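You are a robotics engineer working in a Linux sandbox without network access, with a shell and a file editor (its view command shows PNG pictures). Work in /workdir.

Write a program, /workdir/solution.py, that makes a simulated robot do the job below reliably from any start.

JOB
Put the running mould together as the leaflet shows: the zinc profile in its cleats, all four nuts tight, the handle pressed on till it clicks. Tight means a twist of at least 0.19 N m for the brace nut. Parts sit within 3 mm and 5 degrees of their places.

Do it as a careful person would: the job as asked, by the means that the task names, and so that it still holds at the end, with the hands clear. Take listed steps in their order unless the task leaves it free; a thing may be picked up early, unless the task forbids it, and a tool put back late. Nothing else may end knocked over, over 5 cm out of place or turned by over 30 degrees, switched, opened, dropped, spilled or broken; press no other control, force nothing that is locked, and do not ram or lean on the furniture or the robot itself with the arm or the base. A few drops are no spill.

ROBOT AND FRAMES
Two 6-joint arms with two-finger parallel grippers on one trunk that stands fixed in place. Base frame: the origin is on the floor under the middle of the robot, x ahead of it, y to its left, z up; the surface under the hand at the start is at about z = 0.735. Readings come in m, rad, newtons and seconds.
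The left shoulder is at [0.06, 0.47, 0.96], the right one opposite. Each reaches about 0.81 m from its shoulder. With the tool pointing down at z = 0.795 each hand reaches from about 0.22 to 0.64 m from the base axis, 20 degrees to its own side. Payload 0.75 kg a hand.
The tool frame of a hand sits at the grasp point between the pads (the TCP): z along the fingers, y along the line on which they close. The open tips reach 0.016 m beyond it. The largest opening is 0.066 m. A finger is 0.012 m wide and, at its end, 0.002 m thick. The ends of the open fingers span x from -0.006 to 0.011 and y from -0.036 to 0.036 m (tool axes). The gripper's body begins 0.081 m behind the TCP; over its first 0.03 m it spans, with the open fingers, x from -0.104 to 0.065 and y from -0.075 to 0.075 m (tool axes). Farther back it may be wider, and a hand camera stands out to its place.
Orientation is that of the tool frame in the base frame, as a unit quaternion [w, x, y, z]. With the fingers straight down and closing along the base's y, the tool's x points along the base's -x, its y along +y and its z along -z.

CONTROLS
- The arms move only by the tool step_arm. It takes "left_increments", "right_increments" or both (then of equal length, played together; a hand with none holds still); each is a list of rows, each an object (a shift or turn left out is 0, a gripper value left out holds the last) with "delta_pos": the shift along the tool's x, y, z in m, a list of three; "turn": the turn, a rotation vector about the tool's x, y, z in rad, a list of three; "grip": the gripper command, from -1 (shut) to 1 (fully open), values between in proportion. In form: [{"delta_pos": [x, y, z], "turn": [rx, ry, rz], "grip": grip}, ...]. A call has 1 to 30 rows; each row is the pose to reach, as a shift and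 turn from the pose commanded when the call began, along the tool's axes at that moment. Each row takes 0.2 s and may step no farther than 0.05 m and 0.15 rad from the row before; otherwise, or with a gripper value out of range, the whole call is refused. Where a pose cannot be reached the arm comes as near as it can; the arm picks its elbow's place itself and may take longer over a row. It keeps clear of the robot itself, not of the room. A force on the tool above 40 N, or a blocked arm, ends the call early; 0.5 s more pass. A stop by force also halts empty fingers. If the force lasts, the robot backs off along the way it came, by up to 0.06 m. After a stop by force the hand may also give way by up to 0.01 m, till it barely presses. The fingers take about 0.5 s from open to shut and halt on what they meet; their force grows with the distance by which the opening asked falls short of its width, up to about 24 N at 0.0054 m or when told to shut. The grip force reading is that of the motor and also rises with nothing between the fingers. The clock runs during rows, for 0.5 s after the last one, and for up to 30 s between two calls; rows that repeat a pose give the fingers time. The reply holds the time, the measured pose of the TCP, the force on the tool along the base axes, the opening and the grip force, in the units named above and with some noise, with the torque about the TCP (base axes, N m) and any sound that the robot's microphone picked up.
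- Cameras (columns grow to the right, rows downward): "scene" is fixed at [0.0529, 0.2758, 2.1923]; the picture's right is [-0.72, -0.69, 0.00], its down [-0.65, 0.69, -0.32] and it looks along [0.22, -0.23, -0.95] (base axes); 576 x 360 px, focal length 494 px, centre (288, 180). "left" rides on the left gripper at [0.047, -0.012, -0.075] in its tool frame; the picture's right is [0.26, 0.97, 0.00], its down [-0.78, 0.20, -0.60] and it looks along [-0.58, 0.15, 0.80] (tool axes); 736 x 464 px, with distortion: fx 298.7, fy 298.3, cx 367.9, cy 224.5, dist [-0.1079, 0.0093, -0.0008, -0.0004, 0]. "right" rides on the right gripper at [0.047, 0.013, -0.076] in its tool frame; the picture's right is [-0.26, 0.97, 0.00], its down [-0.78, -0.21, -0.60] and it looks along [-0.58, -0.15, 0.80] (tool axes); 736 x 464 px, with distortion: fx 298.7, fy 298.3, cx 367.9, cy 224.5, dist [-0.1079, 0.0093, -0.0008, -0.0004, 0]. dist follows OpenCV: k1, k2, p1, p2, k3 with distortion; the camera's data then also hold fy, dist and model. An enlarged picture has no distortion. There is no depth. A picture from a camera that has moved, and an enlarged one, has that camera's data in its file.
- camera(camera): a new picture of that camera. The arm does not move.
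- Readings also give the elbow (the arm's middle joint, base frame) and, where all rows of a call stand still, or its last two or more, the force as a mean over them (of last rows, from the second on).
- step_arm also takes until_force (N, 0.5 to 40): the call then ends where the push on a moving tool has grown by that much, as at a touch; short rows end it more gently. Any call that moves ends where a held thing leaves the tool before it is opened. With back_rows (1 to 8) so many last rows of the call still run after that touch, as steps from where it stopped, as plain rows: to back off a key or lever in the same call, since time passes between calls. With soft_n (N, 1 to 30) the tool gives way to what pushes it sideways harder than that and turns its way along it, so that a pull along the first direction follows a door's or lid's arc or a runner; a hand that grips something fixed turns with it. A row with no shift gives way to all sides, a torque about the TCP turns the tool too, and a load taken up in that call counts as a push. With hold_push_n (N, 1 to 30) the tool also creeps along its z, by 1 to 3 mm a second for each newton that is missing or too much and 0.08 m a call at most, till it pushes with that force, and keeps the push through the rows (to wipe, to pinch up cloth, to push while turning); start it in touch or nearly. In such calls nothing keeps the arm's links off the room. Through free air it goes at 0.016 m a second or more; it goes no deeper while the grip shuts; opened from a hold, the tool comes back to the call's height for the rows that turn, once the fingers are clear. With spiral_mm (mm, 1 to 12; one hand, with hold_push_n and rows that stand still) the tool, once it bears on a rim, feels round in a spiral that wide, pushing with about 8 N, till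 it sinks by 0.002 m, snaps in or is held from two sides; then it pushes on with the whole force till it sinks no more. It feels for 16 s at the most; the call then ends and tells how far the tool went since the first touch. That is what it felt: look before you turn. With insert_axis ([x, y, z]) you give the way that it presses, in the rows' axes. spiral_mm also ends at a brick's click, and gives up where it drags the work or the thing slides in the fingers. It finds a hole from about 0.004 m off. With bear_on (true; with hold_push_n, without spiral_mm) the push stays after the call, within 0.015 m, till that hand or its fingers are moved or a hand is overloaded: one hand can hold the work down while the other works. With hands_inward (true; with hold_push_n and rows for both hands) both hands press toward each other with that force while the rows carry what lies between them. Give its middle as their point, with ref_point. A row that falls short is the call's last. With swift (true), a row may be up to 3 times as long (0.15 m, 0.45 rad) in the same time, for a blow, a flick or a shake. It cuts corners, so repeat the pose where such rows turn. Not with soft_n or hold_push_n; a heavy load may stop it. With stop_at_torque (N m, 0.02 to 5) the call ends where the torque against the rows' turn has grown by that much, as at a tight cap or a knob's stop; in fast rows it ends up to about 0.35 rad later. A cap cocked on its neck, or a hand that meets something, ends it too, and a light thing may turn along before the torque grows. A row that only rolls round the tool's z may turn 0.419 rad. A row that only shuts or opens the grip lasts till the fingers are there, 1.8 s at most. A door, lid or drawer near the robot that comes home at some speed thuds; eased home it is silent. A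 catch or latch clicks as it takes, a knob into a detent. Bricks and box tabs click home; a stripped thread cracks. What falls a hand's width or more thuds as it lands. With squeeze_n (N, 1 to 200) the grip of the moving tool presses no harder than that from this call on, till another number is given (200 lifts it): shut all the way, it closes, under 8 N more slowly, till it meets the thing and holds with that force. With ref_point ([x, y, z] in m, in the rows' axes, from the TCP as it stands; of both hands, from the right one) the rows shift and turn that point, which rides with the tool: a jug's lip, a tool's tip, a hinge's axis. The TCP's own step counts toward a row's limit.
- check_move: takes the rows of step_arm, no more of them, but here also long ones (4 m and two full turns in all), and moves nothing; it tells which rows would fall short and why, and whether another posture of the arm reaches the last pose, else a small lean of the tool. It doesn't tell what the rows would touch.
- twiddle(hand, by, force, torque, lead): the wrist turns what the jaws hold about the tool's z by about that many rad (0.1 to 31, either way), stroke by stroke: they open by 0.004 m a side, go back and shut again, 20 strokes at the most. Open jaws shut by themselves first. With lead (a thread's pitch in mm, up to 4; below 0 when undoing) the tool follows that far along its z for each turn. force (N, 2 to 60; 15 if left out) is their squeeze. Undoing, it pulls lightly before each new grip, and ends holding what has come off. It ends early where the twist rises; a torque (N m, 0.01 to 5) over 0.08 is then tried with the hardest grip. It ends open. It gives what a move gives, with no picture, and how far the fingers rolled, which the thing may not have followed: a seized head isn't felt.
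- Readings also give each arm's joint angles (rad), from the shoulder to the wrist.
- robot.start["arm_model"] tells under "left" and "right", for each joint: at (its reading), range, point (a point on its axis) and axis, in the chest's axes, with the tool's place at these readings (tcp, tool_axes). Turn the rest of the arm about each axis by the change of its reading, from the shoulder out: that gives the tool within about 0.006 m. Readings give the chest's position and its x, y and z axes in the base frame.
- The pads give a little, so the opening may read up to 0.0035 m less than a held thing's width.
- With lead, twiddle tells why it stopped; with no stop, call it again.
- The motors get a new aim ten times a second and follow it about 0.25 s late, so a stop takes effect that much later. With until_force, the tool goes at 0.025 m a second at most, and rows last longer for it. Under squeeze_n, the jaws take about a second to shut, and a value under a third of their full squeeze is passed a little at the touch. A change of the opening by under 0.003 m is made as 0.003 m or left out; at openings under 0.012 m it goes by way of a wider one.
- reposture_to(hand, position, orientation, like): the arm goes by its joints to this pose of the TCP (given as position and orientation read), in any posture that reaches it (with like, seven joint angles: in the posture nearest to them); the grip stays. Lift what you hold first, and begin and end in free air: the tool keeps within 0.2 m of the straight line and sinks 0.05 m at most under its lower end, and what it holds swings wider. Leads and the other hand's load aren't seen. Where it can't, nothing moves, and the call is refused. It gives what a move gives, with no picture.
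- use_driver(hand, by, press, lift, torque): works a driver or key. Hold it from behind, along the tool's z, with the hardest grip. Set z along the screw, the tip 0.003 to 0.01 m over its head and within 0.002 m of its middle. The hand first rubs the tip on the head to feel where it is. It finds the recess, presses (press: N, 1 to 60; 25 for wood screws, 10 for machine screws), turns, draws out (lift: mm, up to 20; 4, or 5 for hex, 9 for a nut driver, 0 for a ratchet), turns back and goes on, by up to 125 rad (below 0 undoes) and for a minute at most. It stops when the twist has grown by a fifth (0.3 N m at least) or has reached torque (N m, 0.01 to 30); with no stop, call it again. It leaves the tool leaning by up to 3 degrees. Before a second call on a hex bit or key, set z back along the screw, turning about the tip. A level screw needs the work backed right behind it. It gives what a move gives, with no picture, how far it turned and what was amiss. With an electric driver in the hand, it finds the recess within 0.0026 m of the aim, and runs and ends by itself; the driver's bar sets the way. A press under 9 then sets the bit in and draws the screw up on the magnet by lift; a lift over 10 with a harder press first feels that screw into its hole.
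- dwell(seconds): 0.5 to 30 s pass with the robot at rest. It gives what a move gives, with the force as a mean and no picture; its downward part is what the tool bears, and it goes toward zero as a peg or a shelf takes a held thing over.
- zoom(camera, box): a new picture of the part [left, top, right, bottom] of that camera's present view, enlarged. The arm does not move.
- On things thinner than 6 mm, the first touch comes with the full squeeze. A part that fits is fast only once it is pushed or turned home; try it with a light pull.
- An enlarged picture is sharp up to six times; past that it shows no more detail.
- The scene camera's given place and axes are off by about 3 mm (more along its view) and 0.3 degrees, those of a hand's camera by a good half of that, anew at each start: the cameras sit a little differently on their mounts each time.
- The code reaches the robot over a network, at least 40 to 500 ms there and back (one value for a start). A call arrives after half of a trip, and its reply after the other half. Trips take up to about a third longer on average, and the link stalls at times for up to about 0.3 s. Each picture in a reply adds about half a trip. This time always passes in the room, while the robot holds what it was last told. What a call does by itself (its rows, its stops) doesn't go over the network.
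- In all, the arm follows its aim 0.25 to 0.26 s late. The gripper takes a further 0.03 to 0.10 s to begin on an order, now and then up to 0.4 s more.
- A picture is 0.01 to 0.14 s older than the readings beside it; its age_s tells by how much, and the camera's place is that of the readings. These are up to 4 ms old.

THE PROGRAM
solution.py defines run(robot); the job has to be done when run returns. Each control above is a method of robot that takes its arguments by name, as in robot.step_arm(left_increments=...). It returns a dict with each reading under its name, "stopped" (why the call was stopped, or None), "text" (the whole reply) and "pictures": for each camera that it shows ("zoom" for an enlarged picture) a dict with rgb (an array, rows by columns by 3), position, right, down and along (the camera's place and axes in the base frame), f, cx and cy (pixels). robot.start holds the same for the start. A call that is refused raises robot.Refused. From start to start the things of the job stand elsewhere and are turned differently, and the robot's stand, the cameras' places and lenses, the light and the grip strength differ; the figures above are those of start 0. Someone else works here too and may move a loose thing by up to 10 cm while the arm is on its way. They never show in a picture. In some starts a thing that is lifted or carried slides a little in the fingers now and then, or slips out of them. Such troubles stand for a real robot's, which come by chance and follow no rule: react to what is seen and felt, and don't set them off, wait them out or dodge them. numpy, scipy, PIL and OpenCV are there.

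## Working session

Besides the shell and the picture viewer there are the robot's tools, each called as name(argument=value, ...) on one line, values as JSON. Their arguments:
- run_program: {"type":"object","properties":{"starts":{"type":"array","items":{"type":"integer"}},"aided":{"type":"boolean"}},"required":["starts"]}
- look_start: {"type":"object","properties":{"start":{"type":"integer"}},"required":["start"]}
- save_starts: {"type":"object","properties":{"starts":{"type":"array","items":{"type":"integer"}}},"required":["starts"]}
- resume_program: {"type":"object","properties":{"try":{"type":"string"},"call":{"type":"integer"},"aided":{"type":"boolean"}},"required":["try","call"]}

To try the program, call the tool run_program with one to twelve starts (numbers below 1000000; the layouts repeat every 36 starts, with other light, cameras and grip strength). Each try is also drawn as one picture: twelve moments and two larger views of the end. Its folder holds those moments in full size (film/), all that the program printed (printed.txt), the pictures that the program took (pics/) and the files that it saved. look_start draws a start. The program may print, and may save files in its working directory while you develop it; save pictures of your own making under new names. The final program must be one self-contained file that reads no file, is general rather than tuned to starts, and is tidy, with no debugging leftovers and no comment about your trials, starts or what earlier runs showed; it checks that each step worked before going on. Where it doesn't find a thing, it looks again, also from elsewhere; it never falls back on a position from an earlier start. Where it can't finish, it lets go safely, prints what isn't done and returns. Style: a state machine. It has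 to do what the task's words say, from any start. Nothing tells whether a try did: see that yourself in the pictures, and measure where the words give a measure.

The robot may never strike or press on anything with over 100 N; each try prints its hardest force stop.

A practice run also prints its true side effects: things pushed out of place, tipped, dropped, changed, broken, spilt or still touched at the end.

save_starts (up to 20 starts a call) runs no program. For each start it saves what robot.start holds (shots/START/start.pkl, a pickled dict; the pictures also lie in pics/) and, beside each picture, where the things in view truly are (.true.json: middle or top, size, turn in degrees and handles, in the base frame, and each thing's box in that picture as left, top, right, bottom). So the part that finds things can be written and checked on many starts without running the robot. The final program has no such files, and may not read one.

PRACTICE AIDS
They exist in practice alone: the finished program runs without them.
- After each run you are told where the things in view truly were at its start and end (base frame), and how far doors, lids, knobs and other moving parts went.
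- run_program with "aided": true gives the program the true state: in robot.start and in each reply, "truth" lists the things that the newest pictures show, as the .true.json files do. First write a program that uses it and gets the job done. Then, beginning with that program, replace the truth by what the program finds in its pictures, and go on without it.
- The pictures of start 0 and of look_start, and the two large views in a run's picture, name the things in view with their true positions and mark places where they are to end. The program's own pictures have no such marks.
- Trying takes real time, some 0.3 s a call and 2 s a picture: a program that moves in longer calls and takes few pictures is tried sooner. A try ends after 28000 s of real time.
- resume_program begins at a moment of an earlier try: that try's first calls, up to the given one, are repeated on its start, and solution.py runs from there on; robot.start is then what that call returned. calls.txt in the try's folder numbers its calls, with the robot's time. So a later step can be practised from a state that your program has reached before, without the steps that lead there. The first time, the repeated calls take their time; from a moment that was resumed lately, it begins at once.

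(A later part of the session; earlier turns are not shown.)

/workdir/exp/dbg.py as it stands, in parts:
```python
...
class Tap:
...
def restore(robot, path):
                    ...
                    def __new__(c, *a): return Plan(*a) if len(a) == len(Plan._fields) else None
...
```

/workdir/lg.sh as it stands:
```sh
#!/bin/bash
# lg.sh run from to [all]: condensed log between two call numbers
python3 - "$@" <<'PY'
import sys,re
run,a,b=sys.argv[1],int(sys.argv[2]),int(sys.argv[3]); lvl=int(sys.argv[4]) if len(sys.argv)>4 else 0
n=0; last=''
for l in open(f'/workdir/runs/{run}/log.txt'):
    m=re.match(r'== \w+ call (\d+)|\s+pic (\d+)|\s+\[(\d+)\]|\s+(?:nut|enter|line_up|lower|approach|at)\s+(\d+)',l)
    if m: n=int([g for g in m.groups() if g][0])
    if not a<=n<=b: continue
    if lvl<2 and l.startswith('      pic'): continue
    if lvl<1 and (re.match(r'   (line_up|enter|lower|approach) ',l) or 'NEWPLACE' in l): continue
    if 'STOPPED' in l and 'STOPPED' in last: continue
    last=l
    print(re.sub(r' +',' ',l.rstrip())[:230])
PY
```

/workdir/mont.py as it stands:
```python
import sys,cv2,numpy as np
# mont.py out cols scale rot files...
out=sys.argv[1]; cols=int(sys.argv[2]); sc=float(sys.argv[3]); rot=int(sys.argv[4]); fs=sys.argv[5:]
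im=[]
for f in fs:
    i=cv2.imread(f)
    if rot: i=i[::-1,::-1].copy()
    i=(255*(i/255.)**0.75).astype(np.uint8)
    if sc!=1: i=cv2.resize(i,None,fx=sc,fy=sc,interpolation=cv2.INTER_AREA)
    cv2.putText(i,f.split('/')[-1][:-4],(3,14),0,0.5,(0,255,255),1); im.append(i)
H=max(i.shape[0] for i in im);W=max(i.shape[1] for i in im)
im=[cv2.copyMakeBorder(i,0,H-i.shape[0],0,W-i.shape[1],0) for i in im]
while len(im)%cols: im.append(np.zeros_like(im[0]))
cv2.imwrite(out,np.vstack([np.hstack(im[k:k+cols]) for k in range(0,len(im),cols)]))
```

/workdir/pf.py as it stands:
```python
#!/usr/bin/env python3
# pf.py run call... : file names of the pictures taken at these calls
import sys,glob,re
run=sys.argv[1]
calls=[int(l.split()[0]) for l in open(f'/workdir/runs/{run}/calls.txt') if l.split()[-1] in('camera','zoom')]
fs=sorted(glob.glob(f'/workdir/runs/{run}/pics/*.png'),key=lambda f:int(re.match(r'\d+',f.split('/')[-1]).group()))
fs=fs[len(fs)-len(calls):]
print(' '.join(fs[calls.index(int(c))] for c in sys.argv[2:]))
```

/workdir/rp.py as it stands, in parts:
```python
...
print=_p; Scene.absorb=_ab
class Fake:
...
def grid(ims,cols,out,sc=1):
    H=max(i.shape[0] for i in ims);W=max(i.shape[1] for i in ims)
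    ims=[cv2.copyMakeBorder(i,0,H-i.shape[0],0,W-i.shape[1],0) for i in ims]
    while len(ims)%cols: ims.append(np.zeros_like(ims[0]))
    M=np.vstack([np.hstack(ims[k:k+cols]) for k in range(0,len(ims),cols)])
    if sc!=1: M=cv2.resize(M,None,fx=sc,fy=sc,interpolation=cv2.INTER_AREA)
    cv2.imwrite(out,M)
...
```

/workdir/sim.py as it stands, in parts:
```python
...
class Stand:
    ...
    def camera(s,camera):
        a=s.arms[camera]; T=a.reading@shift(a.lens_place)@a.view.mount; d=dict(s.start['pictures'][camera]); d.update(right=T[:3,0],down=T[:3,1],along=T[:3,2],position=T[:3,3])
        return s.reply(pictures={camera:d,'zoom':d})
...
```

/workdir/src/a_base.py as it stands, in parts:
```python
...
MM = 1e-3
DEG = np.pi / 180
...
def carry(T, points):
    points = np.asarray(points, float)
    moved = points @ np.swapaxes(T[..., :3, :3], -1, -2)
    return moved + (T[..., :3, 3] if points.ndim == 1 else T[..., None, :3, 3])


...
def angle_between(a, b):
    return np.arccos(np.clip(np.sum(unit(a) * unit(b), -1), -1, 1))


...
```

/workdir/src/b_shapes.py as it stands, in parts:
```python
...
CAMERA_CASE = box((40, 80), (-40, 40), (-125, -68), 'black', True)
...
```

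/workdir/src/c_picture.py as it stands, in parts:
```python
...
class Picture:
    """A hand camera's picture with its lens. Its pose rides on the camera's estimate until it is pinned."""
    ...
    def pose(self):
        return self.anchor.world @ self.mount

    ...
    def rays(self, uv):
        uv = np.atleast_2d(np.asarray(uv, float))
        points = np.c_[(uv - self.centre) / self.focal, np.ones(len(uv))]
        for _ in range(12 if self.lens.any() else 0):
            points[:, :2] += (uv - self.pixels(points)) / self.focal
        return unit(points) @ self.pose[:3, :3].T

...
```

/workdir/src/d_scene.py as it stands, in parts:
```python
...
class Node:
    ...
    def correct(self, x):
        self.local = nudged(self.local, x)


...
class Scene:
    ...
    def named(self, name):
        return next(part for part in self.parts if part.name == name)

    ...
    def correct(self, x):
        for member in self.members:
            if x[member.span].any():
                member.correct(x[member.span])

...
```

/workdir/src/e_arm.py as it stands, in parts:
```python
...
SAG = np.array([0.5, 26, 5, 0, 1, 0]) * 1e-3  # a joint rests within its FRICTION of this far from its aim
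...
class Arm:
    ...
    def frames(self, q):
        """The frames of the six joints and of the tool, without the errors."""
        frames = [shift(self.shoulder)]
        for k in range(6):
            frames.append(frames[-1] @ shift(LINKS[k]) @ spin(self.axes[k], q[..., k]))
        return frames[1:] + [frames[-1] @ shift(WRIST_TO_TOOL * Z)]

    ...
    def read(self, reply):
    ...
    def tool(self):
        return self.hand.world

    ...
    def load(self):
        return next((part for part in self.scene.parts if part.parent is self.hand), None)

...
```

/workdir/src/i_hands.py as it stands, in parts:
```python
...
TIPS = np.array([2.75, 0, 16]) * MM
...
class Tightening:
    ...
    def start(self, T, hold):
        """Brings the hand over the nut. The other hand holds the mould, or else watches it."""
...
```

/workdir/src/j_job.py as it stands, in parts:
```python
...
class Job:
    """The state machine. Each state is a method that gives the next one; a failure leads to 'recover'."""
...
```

View /workdir/m.png

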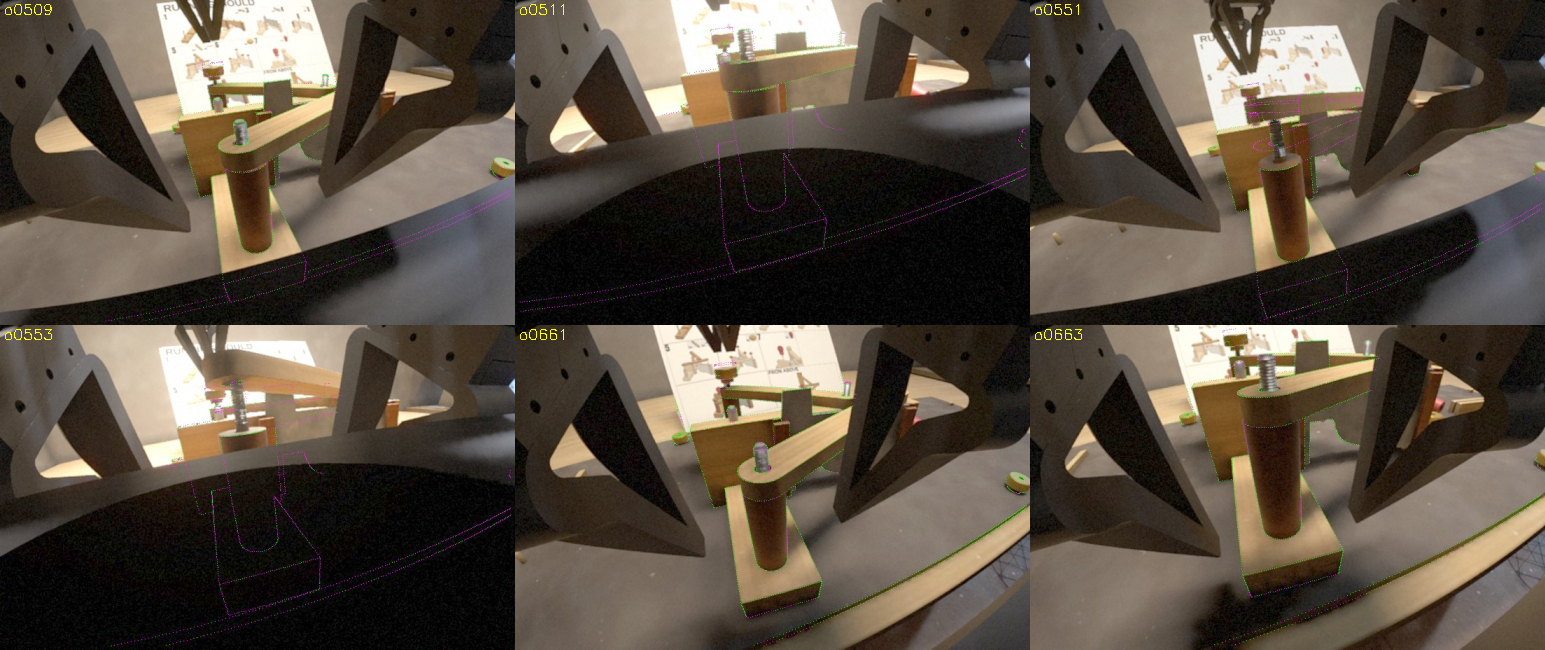

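```bash
cd /workdir && cat >> rp.py <<'E'
def thaw(run, calls):
    """yields (n, job, picture) with the scene as it was before that picture was absorbed"""
    import subprocess
    job=Job(Fake(pickle.load(open('/workdir/shots/%d/start.pkl'%(int(run.split('start')[1])%36),'rb')))); sc=job.scene
    f=open(f'/workdir/runs/{run}/frames.pkl','rb')
    while True:
        try: d=pickle.load(f)
        except EOFError: return
        if d['n'] not in calls: continue
        for m,s in zip(sc.members,d['nodes']):
            if isinstance(m,Node):
                m.parent=None if s[0] is None else sc.members[s[0]]; m.local=s[1]
                if s[2] is not None: m.known=s[2]
            else: m.errors,m.q,m.remainder,m.width,m.shoulder,m.lens_place=s; m.correct(np.zeros(9))
        sc.covariance=d['cov'].astype(float)
        p=Picture.__new__(Picture); p.__dict__.update(d['pic']); p.arm=getattr(job.rig,d['side']); p.anchor=p.arm.camera; p.blurred={}; p.blockers=None
        p.rgb=cv2.imread(subprocess.check_output(['/workdir/pf.py',run,str(d['n'])]).decode().strip())[:,:,::-1]
        yield d['n'],job,p
E
python - <<'E'
exec(open('/workdir/rp.py').read())
# edge pixels read from the overlays (rotated by 180 degrees): column, row
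E={487:[(100,384),(368,340),(600,282)],489:[(100,262),(368,218),(600,180)],509:[(200,436),(368,380),(600,308)],511:[(100,226),(368,178),(600,140)]}
L=[]
for n,job,p in thaw('027_start1',E):
    g=cv2.GaussianBlur(p.rgb[::-1,::-1].mean(2).astype(np.float32),(0,0),1.5)
    for u,v in E[n]:
        col=np.log(g[v-22:v+22,u]+5); v2=v-22+np.argmin(np.diff(col))+.5
        r=p.rays([[735-u,463-v2]])[0]; o=p.pose[:3,3]
        print(n,u,v,v2,o/MM,'dz/dx %.2f'%(r[2]/r[0])); L.append((o,r))
A=np.array([[r[2],-r[0]] for o,r in L]); b=np.array([r[2]*o[0]-r[0]*o[2] for o,r in L]); s=np.linalg.lstsq(A,b,rcond=None)[0]; print(s/MM,(A@s-b)/MM)
d=pickle.load(open('/workdir/shots/1/start.pkl','rb'))['pictures']['scene']
for u,v in [(92,110),(150,190),(250,325)]:
    r=np.array(d['along'])+np.array(d['right'])*(u-d['cx'])/d['f']+np.array(d['down'])*(v-d['cy'])/d['f']
    print((np.array(d['position'])+r*(s[1]-d['position'][2])/r[2])/MM)
cv2.imwrite('m.png',cv2.resize((255*(d['rgb'][:,:,::-1]/255.)**.55).astype(np.uint8),None,fx=2.5,fy=2.5,interpolation=cv2.INTER_CUBIC))
E
```

```text
Traceback (most recent call last):
  File "/workdir/pf.py", line 8, in <module>
    print(' '.join(fs[calls.index(int(c))] for c in sys.argv[2:]))
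          ~~~~~~~~^^^^^^^^^^^^^^^^^^^^^^^^^^^^^^^^^^^^^^^^^^^^^^^
  File "/workdir/pf.py", line 8, in <genexpr>
    print(' '.join(fs[calls.index(int(c))] for c in sys.argv[2:]))
                   ~~^^^^^^^^^^^^^^^^^^^^^
IndexError: list index out of range
Traceback (most recent call last):
  File "<stdin>", line 5, in <module>
  File "<string>", line 66, in thaw
subprocess.CalledProcessError: Command '['/workdir/pf.py', '027_start1', '487']' returned non-zero exit status 1.
```

View /workdir/m.png

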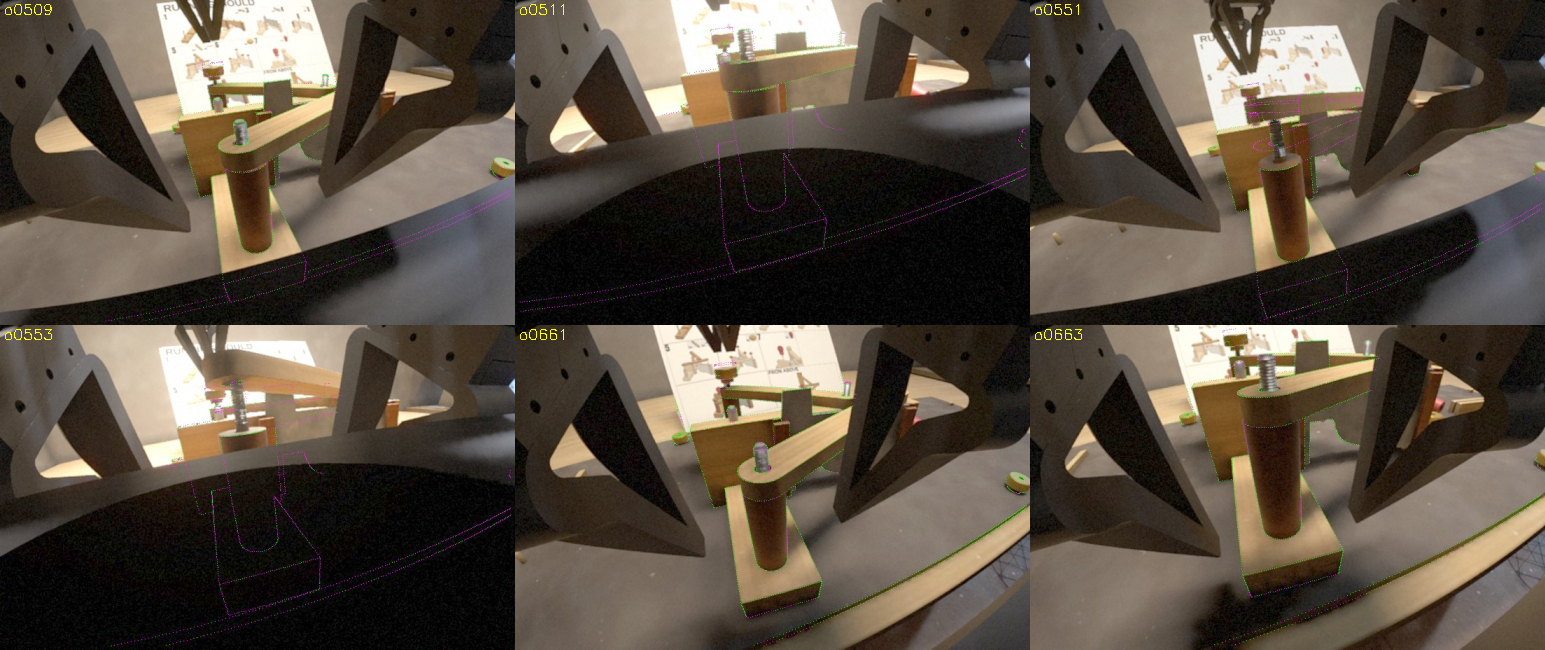

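```bash
cd /workdir && ls runs/027_start1/pics/*.png | wc -l; grep -c -E 'camera|zoom' runs/027_start1/calls.txt; ls runs/027_start1/o*.jpg | wc -l;  ls runs/027_start1/pics/*.png | sed 's/.*\///' | sort -n | sed -n '1,6p;$p' | tr '\n' ' '; grep -E 'camera|zoom' runs/027_start1/calls.txt | awk '$1>435' | sed -n '1,6p;$p' | tr '\n' ' '
sed -i 's/^print(.*/k=len(fs)-len(calls)\nprint(" ".join(fs[calls.index(int(c))+k] for c in sys.argv[2:]))/; /^fs=fs\[/d' pf.py; ./pf.py 027_start1 487
python - <<'E'
exec(open('/workdir/rp.py').read())
E={487:[(100,384),(368,340),(600,282)],489:[(100,262),(368,218),(600,180)],509:[(200,436),(368,380),(600,308)],511:[(100,226),(368,178),(600,140)]}
L=[]
for n,job,p in thaw('027_start1',E):
    g=cv2.GaussianBlur(p.rgb[::-1,::-1].mean(2).astype(np.float32),(0,0),1.5)
    for u,v in E[n]:
        col=np.log(g[v-22:v+22,u]+5); v2=v-22+np.argmin(np.diff(col))+.5
        r=p.rays([[735-u,463-v2]])[0]; o=p.pose[:3,3]
        print(n,u,v,v2,o/MM,'dz/dx %.2f'%(r[2]/r[0])); L.append((o,r))
A=np.array([[r[2],-r[0]] for o,r in L]); b=np.array([r[2]*o[0]-r[0]*o[2] for o,r in L]); s=np.linalg.lstsq(A,b,rcond=None)[0]; print(s/MM,(A@s-b)/MM)
d=pickle.load(open('/workdir/shots/1/start.pkl','rb'))['pictures']['scene']
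for u,v in [(92,110),(150,190),(250,325)]:
    r=np.array(d['along'])+np.array(d['right'])*(u-d['cx'])/d['f']+np.array(d['down'])*(v-d['cy'])/d['f']
    print((np.array(d['position'])+r*(s[1]-d['position'][2])/r[2])/MM)
E
```

```text
267
475
264
480_zoom.png 484_left.png 486_left.png 494_left.png 497_right.png 498_zoom.png 1564_left.png 439 699.5 s camera 441 701.9 s camera 448 711.2 s camera 451 721.4 s camera 452 722.1 s zoom 453 722.8 s camera 1495 2384.8 s camera /workdir/runs/027_start1/pics/534_right.png
487 100 384 384.5 [145.4  86.3 876. ] dz/dx -1.14
487 368 340 329.5 [145.4  86.3 876. ] dz/dx -1.13
487 600 282 267.5 [145.4  86.3 876. ] dz/dx -1.13
489 100 262 265.5 [148.5  85.2 851.3] dz/dx -0.50
489 368 218 200.5 [148.5  85.2 851.3] dz/dx -0.46
489 600 180 166.5 [148.5  85.2 851.3] dz/dx -0.50
509 200 436 417.5 [149.9  84.3 882.2] dz/dx -1.53
509 368 380 378.5 [149.9  84.3 882.2] dz/dx -1.54
509 600 308 304.5 [149.9  84.3 882.2] dz/dx -1.53
511 100 226 213.5 [151.6  85.  845.2] dz/dx -0.32
511 368 178 172.5 [151.6  85.  845.2] dz/dx -0.36
511 600 140 131.5 [151.6  85.  845.2] dz/dx -0.32
[180.4 835.8] [ 0.2  0.3  0.2 -0.3  0.8 -0.2 -0.2 -0.3 -0.1  0.1 -0.8  0.1]
[ 69.1 521.2 835.8]
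[ 81.7 169.9 835.8]
[ 103.4 -316.   835.8]
```

```bash
cd /workdir && python - <<'E'
exec(open('/workdir/rp.py').read())
ims=[]
for n in (6,1,12,5):
    d=pickle.load(open(f'/workdir/shots/{n}/start.pkl','rb'))['pictures']['scene']
    im=cv2.resize((255*(d['rgb'][:,:,::-1]/255.)**.55).astype(np.uint8),None,fx=1.5,fy=1.5,interpolation=cv2.INTER_CUBIC)
    for x,z,c in ((.18,.836,(0,0,255)),):
        for y in np.arange(-.7,.71,.1):
            p=np.array([x,y,z])-d['position']; u=p@d['right']/(p@d['along'])*d['f']+d['cx']; v=p@d['down']/(p@d['along'])*d['f']+d['cy']
            cv2.circle(im,(int(u*1.5),int(v*1.5)),2,c,-1)
    ims.append(im[:,:640])
grid(ims,2,'m.png')
E
```

```text
(no output)
```

View /workdir/m.png

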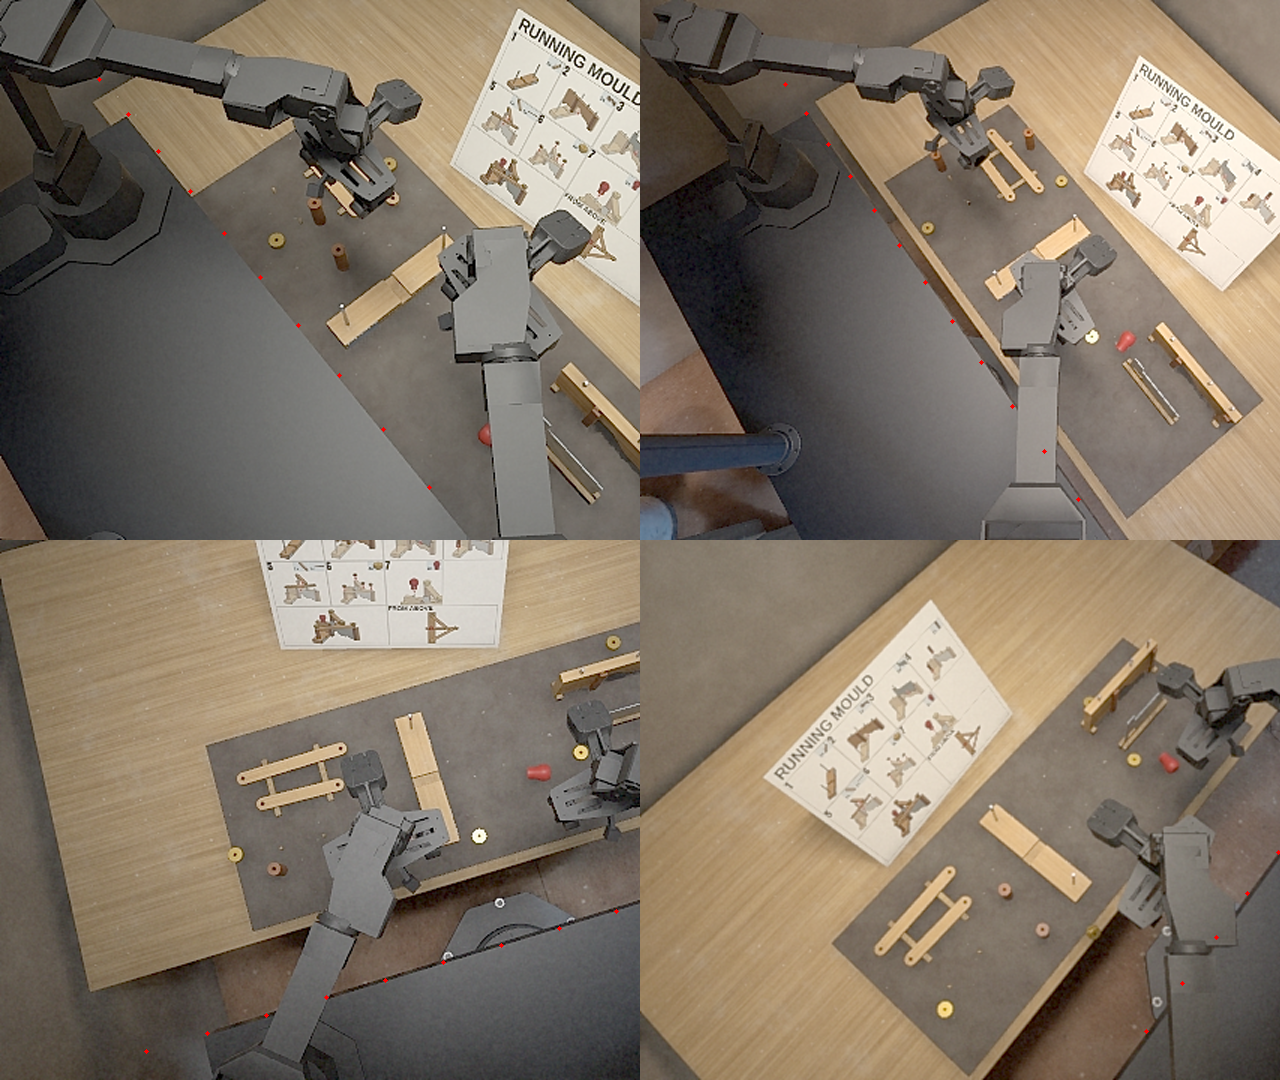

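```bash
cd /workdir && python - <<'E'
exec(open('/workdir/rp.py').read())
import glob
for f in sorted(glob.glob('runs/027_start1/cp*_recover.pkl'),key=lambda f:int(f.split('cp')[1].split('_')[0]))[:8]:
    j=restore(Fake(None),f); a=j.rig.right; T=a.tool
    c=carry(T,CAMERA_CASE.corners); 
    print(f[-20:],'w %.1f'%(a.width/MM),'tool',T[:3,3]/MM,'slant %.0f'%(angle_between(T[:3,2],-Z)/DEG),'lens',a.camera.place/MM,'case low',c[np.argmin(c[:,2])]/MM,'f',a.force,'q-aim',(a.q-a.aim)*1000)
for n,job,p in thaw('027_start1',[671,841]):
    a=job.rig.right; T=a.tool;c=carry(T,CAMERA_CASE.corners); print(n,'tool',T[:3,3]/MM,'lens',a.camera.place/MM,'case low',c[np.argmin(c[:,2])]/MM)
E
grep PLAN runs/026_start6/log.txt | head -3
```

```text
t1/cp496_recover.pkl w 0.0 tool [222.3  70.8 795.4] slant 22 lens [149.8  83.5 847.3] case low [122.2 110.3 827.5] f [ 1.4 -0.4  2.7] q-aim [ -9.9 -64.   -2.9  21.1  63.5 -35.9]
t1/cp518_recover.pkl w 0.0 tool [223.8  72.9 787.8] slant 22 lens [151.7  86.2 840.1] case low [124.4 113.5 820.7] f [-0.4  2.3  6.4] q-aim [ 14.3 -43.7  -6.7  28.4  49.1  -9.3]
t1/cp540_recover.pkl w 0.0 tool [227.4  72.5 788.2] slant 22 lens [155.2  85.2 840.4] case low [127.7  32.4 820.7] f [-0.8 -0.6  4.2] q-aim [ 0.5 26.   5.   0.   1.   0. ]
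t1/cp560_recover.pkl w 0.0 tool [230.4  76.7 799.3] slant 30 lens [152.   91.2 841.2] case low [127.9 118.8 818.2] f [0.8 0.2 7.6] q-aim [ 10.5 -62.3 -14.3  24.4  57.5 -41.7]
t1/cp582_recover.pkl w 0.0 tool [236.   77.8 788.4] slant 22 lens [164.4  93.3 840.6] case low [137.7 121.4 821.2] f [-1.7 -0.6  5.7] q-aim [  9.5 -47.1  -8.1  23.8  56.7 -37.2]
t1/cp604_recover.pkl w 0.0 tool [238.9  81.5 799. ] slant 30 lens [161.2  97.8 841.2] case low [133.9  46.4 817.9] f [-0.9  2.1  8.2] q-aim [ 12.3 -65.1 -19.8  26.1  57.3 -36.6]
t1/cp626_recover.pkl w 0.0 tool [237.4  82.7 798.7] slant 30 lens [159.7 100.2 840.8] case low [131.9  49.1 817.6] f [-0.8 -4.4  6.3] q-aim [  9.9 -61.8  -3.8  23.8  56.3 -43.2]
t1/cp648_recover.pkl w 0.0 tool [242.2  82.8 799. ] slant 30 lens [164.5 101.5 840.7] case low [142.  130.2 817.5] f [-2.1 -6.4  7.7] q-aim [ 12.1 -61.1  -7.4  20.3  62.5 -41.6]
671 tool [250.9  84.6 777.2] lens [186.9 102.5 838. ] case low [152.7  52.7 821.6]
841 tool [252.6  84.1 777.1] lens [188.3 101.9 837.5] case low [154.1  52.2 820.7]
   PLAN ferry handle by left cost 2.8 from [ 302.4 -222.5  754.8] tilt 81 to [510.3 380.4 746. ] slants 43 28 w 66.0
   PLAN ferry handle by left cost 0.7 from [ 304.7 -219.6  794.1] tilt 81 to [510.3 380.4 746. ] slants 44 28 w 29.4
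   PLAN ferry slipper by left cost 0.8 from [345.7  77.9 744.5] tilt 0 to [281.2  78.  744.3] slants 8 7 w 42.3
```

```bash
cd /workdir && ./lg.sh 027_start1 1425 1487 2 | cut -c1-170 | grep -v '^ pic' | tail -22; sed -n '1448,1468p;1472,1485p' runs/027_start1/calls.txt | tr '\n' ';'; R=runs/027_start1; ls $R | grep -E 'o14[5-8]' | tr '\n' ' '; cat runs/027_start1/printed.txt | tail -5; ./lg.sh 027_start1 1200 1217 2 | cut -c1-200
```

```text
 lower 1442 [-0.4 0.2 3. ] turn [ 0.1 0.2 -0.1] q3 1.50 f [-0.8 -2.9 2. ]
== check call 1444 t 2291 cpu 146
 rest True [ 0.2 -0.3 0.4] turn [0.4 0. 0.2]
== press call 1447 t 2291 cpu 148
 upright left None
 pressed, clicks 0
 [1465] NEWPLACE slipper [366. 71. 797.] -99.0 0
 rest True [-0.5 -0.2 0.6] turn [-0.2 0.1 -0.1]
 at 1467 press:2316
Setback in press: the handle is not pressed home
== recover call 1467 t 2332 cpu 151
== check call 1468 t 2336 cpu 151
 rest True [-0.5 -0.3 0.8] turn [-0.3 -0.1 -0.1]
== press call 1471 t 2336 cpu 153
 upright left None
 [1482] SOUND ['heard: snap']
 pressed, clicks 1
 rest True [-0.2 -0.3 -0.2] turn [-0.3 0.1 0. ]
== tick call 1487 t 2364 cpu 156
Done: the handle pressed on its peg
== choose call 1487 t 2364 cpu 156
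== inspect call 1487 t 2364 cpu 156
1448 2299.3 s step_arm;1449 2301.7 s step_arm;1450 2305.4 s step_arm;1451 2305.7 s camera;1452 2308.1 s step_arm;1453 2308.4 s camera;1454 2310.6 s step_arm;1455 2311.6 s step_arm;1456 2312.6 s step_arm;1457 2313.6 s step_arm;1458 2314.6 s step_arm;1459 2315.6 s step_arm;1460 2319.4 s step_arm;1461 2323.2 s step_arm;1462 2327.0 s step_arm;1463 2329.9 s step_arm;1464 2331.7 s step_arm;1465 2331.9 s camera;1466 2332.9 s zoom;1467 2333.6 s zoom;1468 2336.2 s step_arm;1472 2343.0 s step_arm;1473 2344.0 s reposture_to;1474 2345.4 s step_arm;1475 2348.9 s step_arm;1476 2349.2 s camera;1477 2351.5 s step_arm;1478 2351.9 s camera;1479 2353.8 s step_arm;1480 2354.8 s step_arm;1481 2355.8 s step_arm;1482 2359.6 s step_arm;1483 2362.4 s step_arm;1484 2364.2 s step_arm;1485 2364.5 s camera;o1451.jpg o1453.jpg o1465.jpg o1466.jpg o1467.jpg o1469.jpg o1470.jpg o1471.jpg o1476.jpg o1478.jpg o1485.jpg o1486.jpg o1487.jpg Setback in tighten: the fingers did not get hold of the slipper
Setback in tighten: the fingers did not get hold of the slipper
Setback in pick: the fingers did not get hold of the nut
Setback in press: the handle is not pressed home
The running mould is together.
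 pic 1200 r f298 boar:0.91 slip:0.91 long:0.98 stoc:0.89 zinc:0.85 shor:0.94 nut:0.62 nut:0.79 leaf:0.96
 nut 1200 [0.2 0.2 0.5] slipper [365.7 74. 744.8] -6.8
== tick call 1202 t 1919 cpu 108
Done: a tight nut on the middle stud
== choose call 1202 t 1919 cpu 108
 PLAN fit nut by right cost 0.2 from [ 247.8 -219.4 744. ] tilt 0 to [346.2 -83.2 844.4] slants 0 0 w 37.5
== pick call 1202 t 1919 cpu 109
 pic 1205 r f298 boar:1.00 slip:0.88 stoc:0.81 long:1.00 zinc:0.99 nut:0.91
 pic 1207 r f298 boar:1.00 slip:0.85 stoc:0.77 zinc:0.84 nut:0.77
 at 1214 close_on:1826 < g:2499 < pick:1830 < pick:2233
Setback in pick: the fingers did not get hold of the nut
== recover call 1214 t 1940 cpu 110
== choose call 1217 t 1946 cpu 110
== search call 1217 t 1946 cpu 110
```

```bash
cd /workdir && R=runs/027_start1; python mont.py m.png 3 0.7 0 $R/o1451.jpg $R/o1453.jpg $R/o1465.jpg $R/o1476.jpg $R/o1478.jpg $R/o1485.jpg; python - <<'E'
exec(open('/workdir/rp.py').read())
for n,job,p in thaw('027_start1',[1451,1453,1465,1476,1478,1485]):
    a=job.rig.left; h=job.scene.named('handle'); print(n,p.arm.side,'tips',(carry(a.tool,TIPS)-carry(h.world,np.array([0,0,.041])))/MM,'slant %.1f'%(angle_between(a.tool[:3,2],-Z)/DEG),a.q*100, 'w',a.width)
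E
```

```text
1451 right tips [ 3.5  5.9 27.1] slant 1.0 [ 89.5  54.5 126.6   0.  134.4  10.4] w 0.0
1453 left tips [1.3 4.8 4.7] slant 1.1 [ 89.8  56.7 130.6   0.2 128.4  10.5] w 0.0
1465 right tips [ 3.  -6.5 37.7] slant 2.0 [ 90.9  52.6 126.1   0.3 131.4  11.4] w 0.066
1476 right tips [ 0.3  0.2 33.5] slant 0.3 [ 90.6  54.2 124.6   0.1 134.4  11.7] w 0.0
1478 left tips [ 0.5  0.5 11.8] slant 0.1 [ 90.6  56.6 128.   -0.1 129.   11.8] w 0.0
1485 right tips [-0.1 -1.5 45.8] slant 0.7 [ 90.8  55.1 119.    0.2 140.9  11.7] w 0.0658
```

View /workdir/m.png

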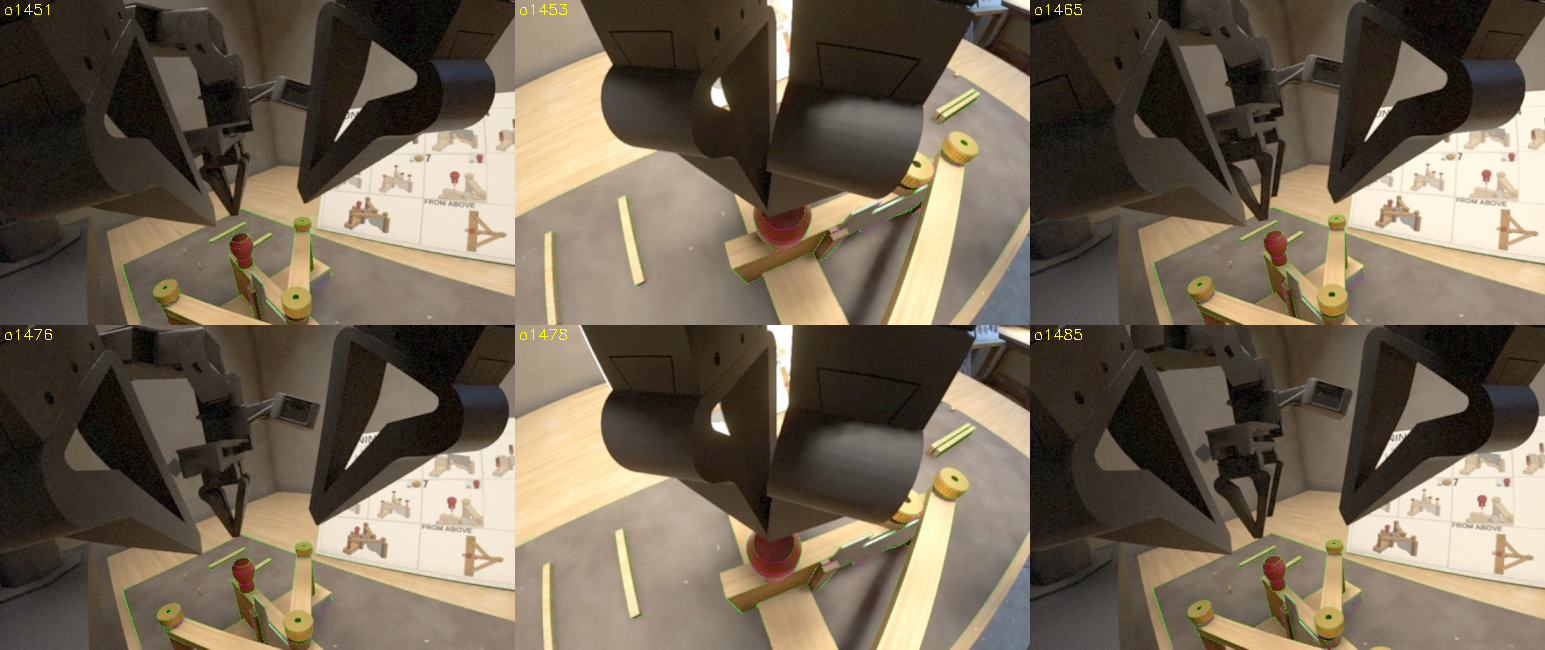

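```bash
cd /workdir && python - <<'E'
exec(open('/workdir/rp.py').read())
import glob
for run in ('027_start1','026_start6'):
  for f in sorted(glob.glob(f'runs/{run}/cp*.pkl'),key=lambda f:int(f.split('cp')[1].split('_')[0])):
    if 'choose' in f or 'press' in f or 'fit' in f:
        j=restore(Fake(None),f)
        print(f.split('/')[-1][2:-4].ljust(12),*[' '.join('%3d'%v for v in(a.q-a.aim-SAG)*1000)+(' S |' if a.synced else ' - |') for a in j.rig.arms])
E
```

```text
435_choose    -2  27   6   1   0  -3 S |   8 -18  -4 -15   7  20 S |
448_fit        0   7   0  -1   1   5 S |   8  -3  -7   0   2  10 S |
843_choose    -3  35   7   0   0  -5 S |  -7  11 -16   5  24  -4 S |
857_fit       -6  47   7   0   0  -5 S | -27  -9 -27  16  25 -16 S |
1017_choose   -5  20  17   4  -6  -5 S | -11 -13  -3   5  26  -4 S |
1031_fit       7   2   5 -15  -6   4 S |  -9  -8   0  12  18  -5 S |
1202_choose   -7  25   8 -13  -7   6 S |  -8  -2  -7   6  15  -3 S |
1217_choose    4   2   7 -15  -2   5 S |  -7 -29  -2   5  23  -4 S |
1231_choose    2  -1   7 -13  -1   5 S |  -4 -22  -8  -5  -1   4 S |
1241_fit       2  -4   8 -13  -4   5 S |   2   6   3   0  -6   7 S |
1383_choose   -6  27  15   4  -3  -9 S |   0   8  14   0 -10   0 S |
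1395_fit      16  19  -8 -17  -2  22 S |   0  19  11   0 -13   0 S |
1447_press   -14  -2  -4  18  18 -21 S |   0  23   4  -2   0   5 S |
1471_press    -2  76  28   7 -30   0 - |   0  -4  -9   0   0   0 S |
1487_choose    0  53  24   1 -17  -1 - |   2 -19   7   0  -5   3 S |
84_choose      0  -2   5   3  -5  -6 S |   0 -19   4  -1  -5   1 S |
107_choose     0  10   8  -3  -8   5 S |  -4  -9   1  -2  -5  -2 S |
129_choose    -4  13   5   3  -4   0 S |  -2 -12   2  -4  -5  -1 S |
143_fit       -4 -12  10   0  -8   0 S |   0  15  13  -4  -9   3 S |
200_choose     0 -20   0   0   0  -2 S |   1  23   7   0  -1   0 S |
214_fit        0  -8   4   1  -4  -4 S |  -1   7   8  -2  -5  -6 S |
319_choose    -3 -20   4   6  -1  -5 S |   0  22   0  -1   2   3 S |
332_fit        0   3   8  -2  -4   2 S |   9  -7  -4  -1   0   9 S |
380_choose     0  16  12   3  -6  -8 S |  -5 -10   0  16  -3 -18 S |
392_fit        1   8   6   1  -3   1 S |  -1   0 -14   3   9  -1 S |
461_choose     0   5  15  -4  -9   6 S |  -3 -19  -1   5   4 -11 S |
476_fit        0  16   3   1   0   1 S | -14 -17   0   4   8 -15 S |
517_choose     0  17  12  -1  -9   3 S |   8  -6   5 -13 -10  15 S |
527_fit       -2  11   6   3  -5  -2 S |  10 -23   9  -1 -12   4 S |
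561_choose     0  18  13   0 -10  -2 S |   3 -14  -2 -20   0  21 S |
572_fit        2  15  13  -1  -7   0 S |   4  -9   0   0  -1   1 S |
723_choose    -1  13  17   2 -10   0 S |   8 -15  -2 -19   6  21 S |
733_fit       -2   6   7   8  -7  -9 S |   7   5  -9  -1  -4   5 S |
930_choose     0  13   0   1   0   5 S |   0 -22   8  -8   0   6 S |
930_fit        0  13   0   1   0   5 S |   0 -22   8  -8   0   6 S |
1196_choose    0   6   8   3  -6   0 S |   0 -12   5  -5  -4   3 S |
1206_fit       0  -5   8   3  -9   1 S |  -2  24   2  -1  -4   2 S |
1364_choose    0  21   6   2  -3  -1 S |  -7 -11  -9   8   2 -10 S |
1378_fit      -4  -2   0   5   0  -1 S |   1  20  -2  -2   4   4 S |
1568_choose    0 -14  -2   5   1  -1 S |   0  19   4   0  -3   1 S |
1581_fit      -1  16  16   0  -8   3 S |   2  -4   3   1 -10  -4 S |
1625_press     0   9  15   1  -9   0 S |   3 -10 -11 -13   9  19 S |
1639_choose    0  46  17   0 -13   4 - |   6 -10 -10 -26   0  31 S |
```

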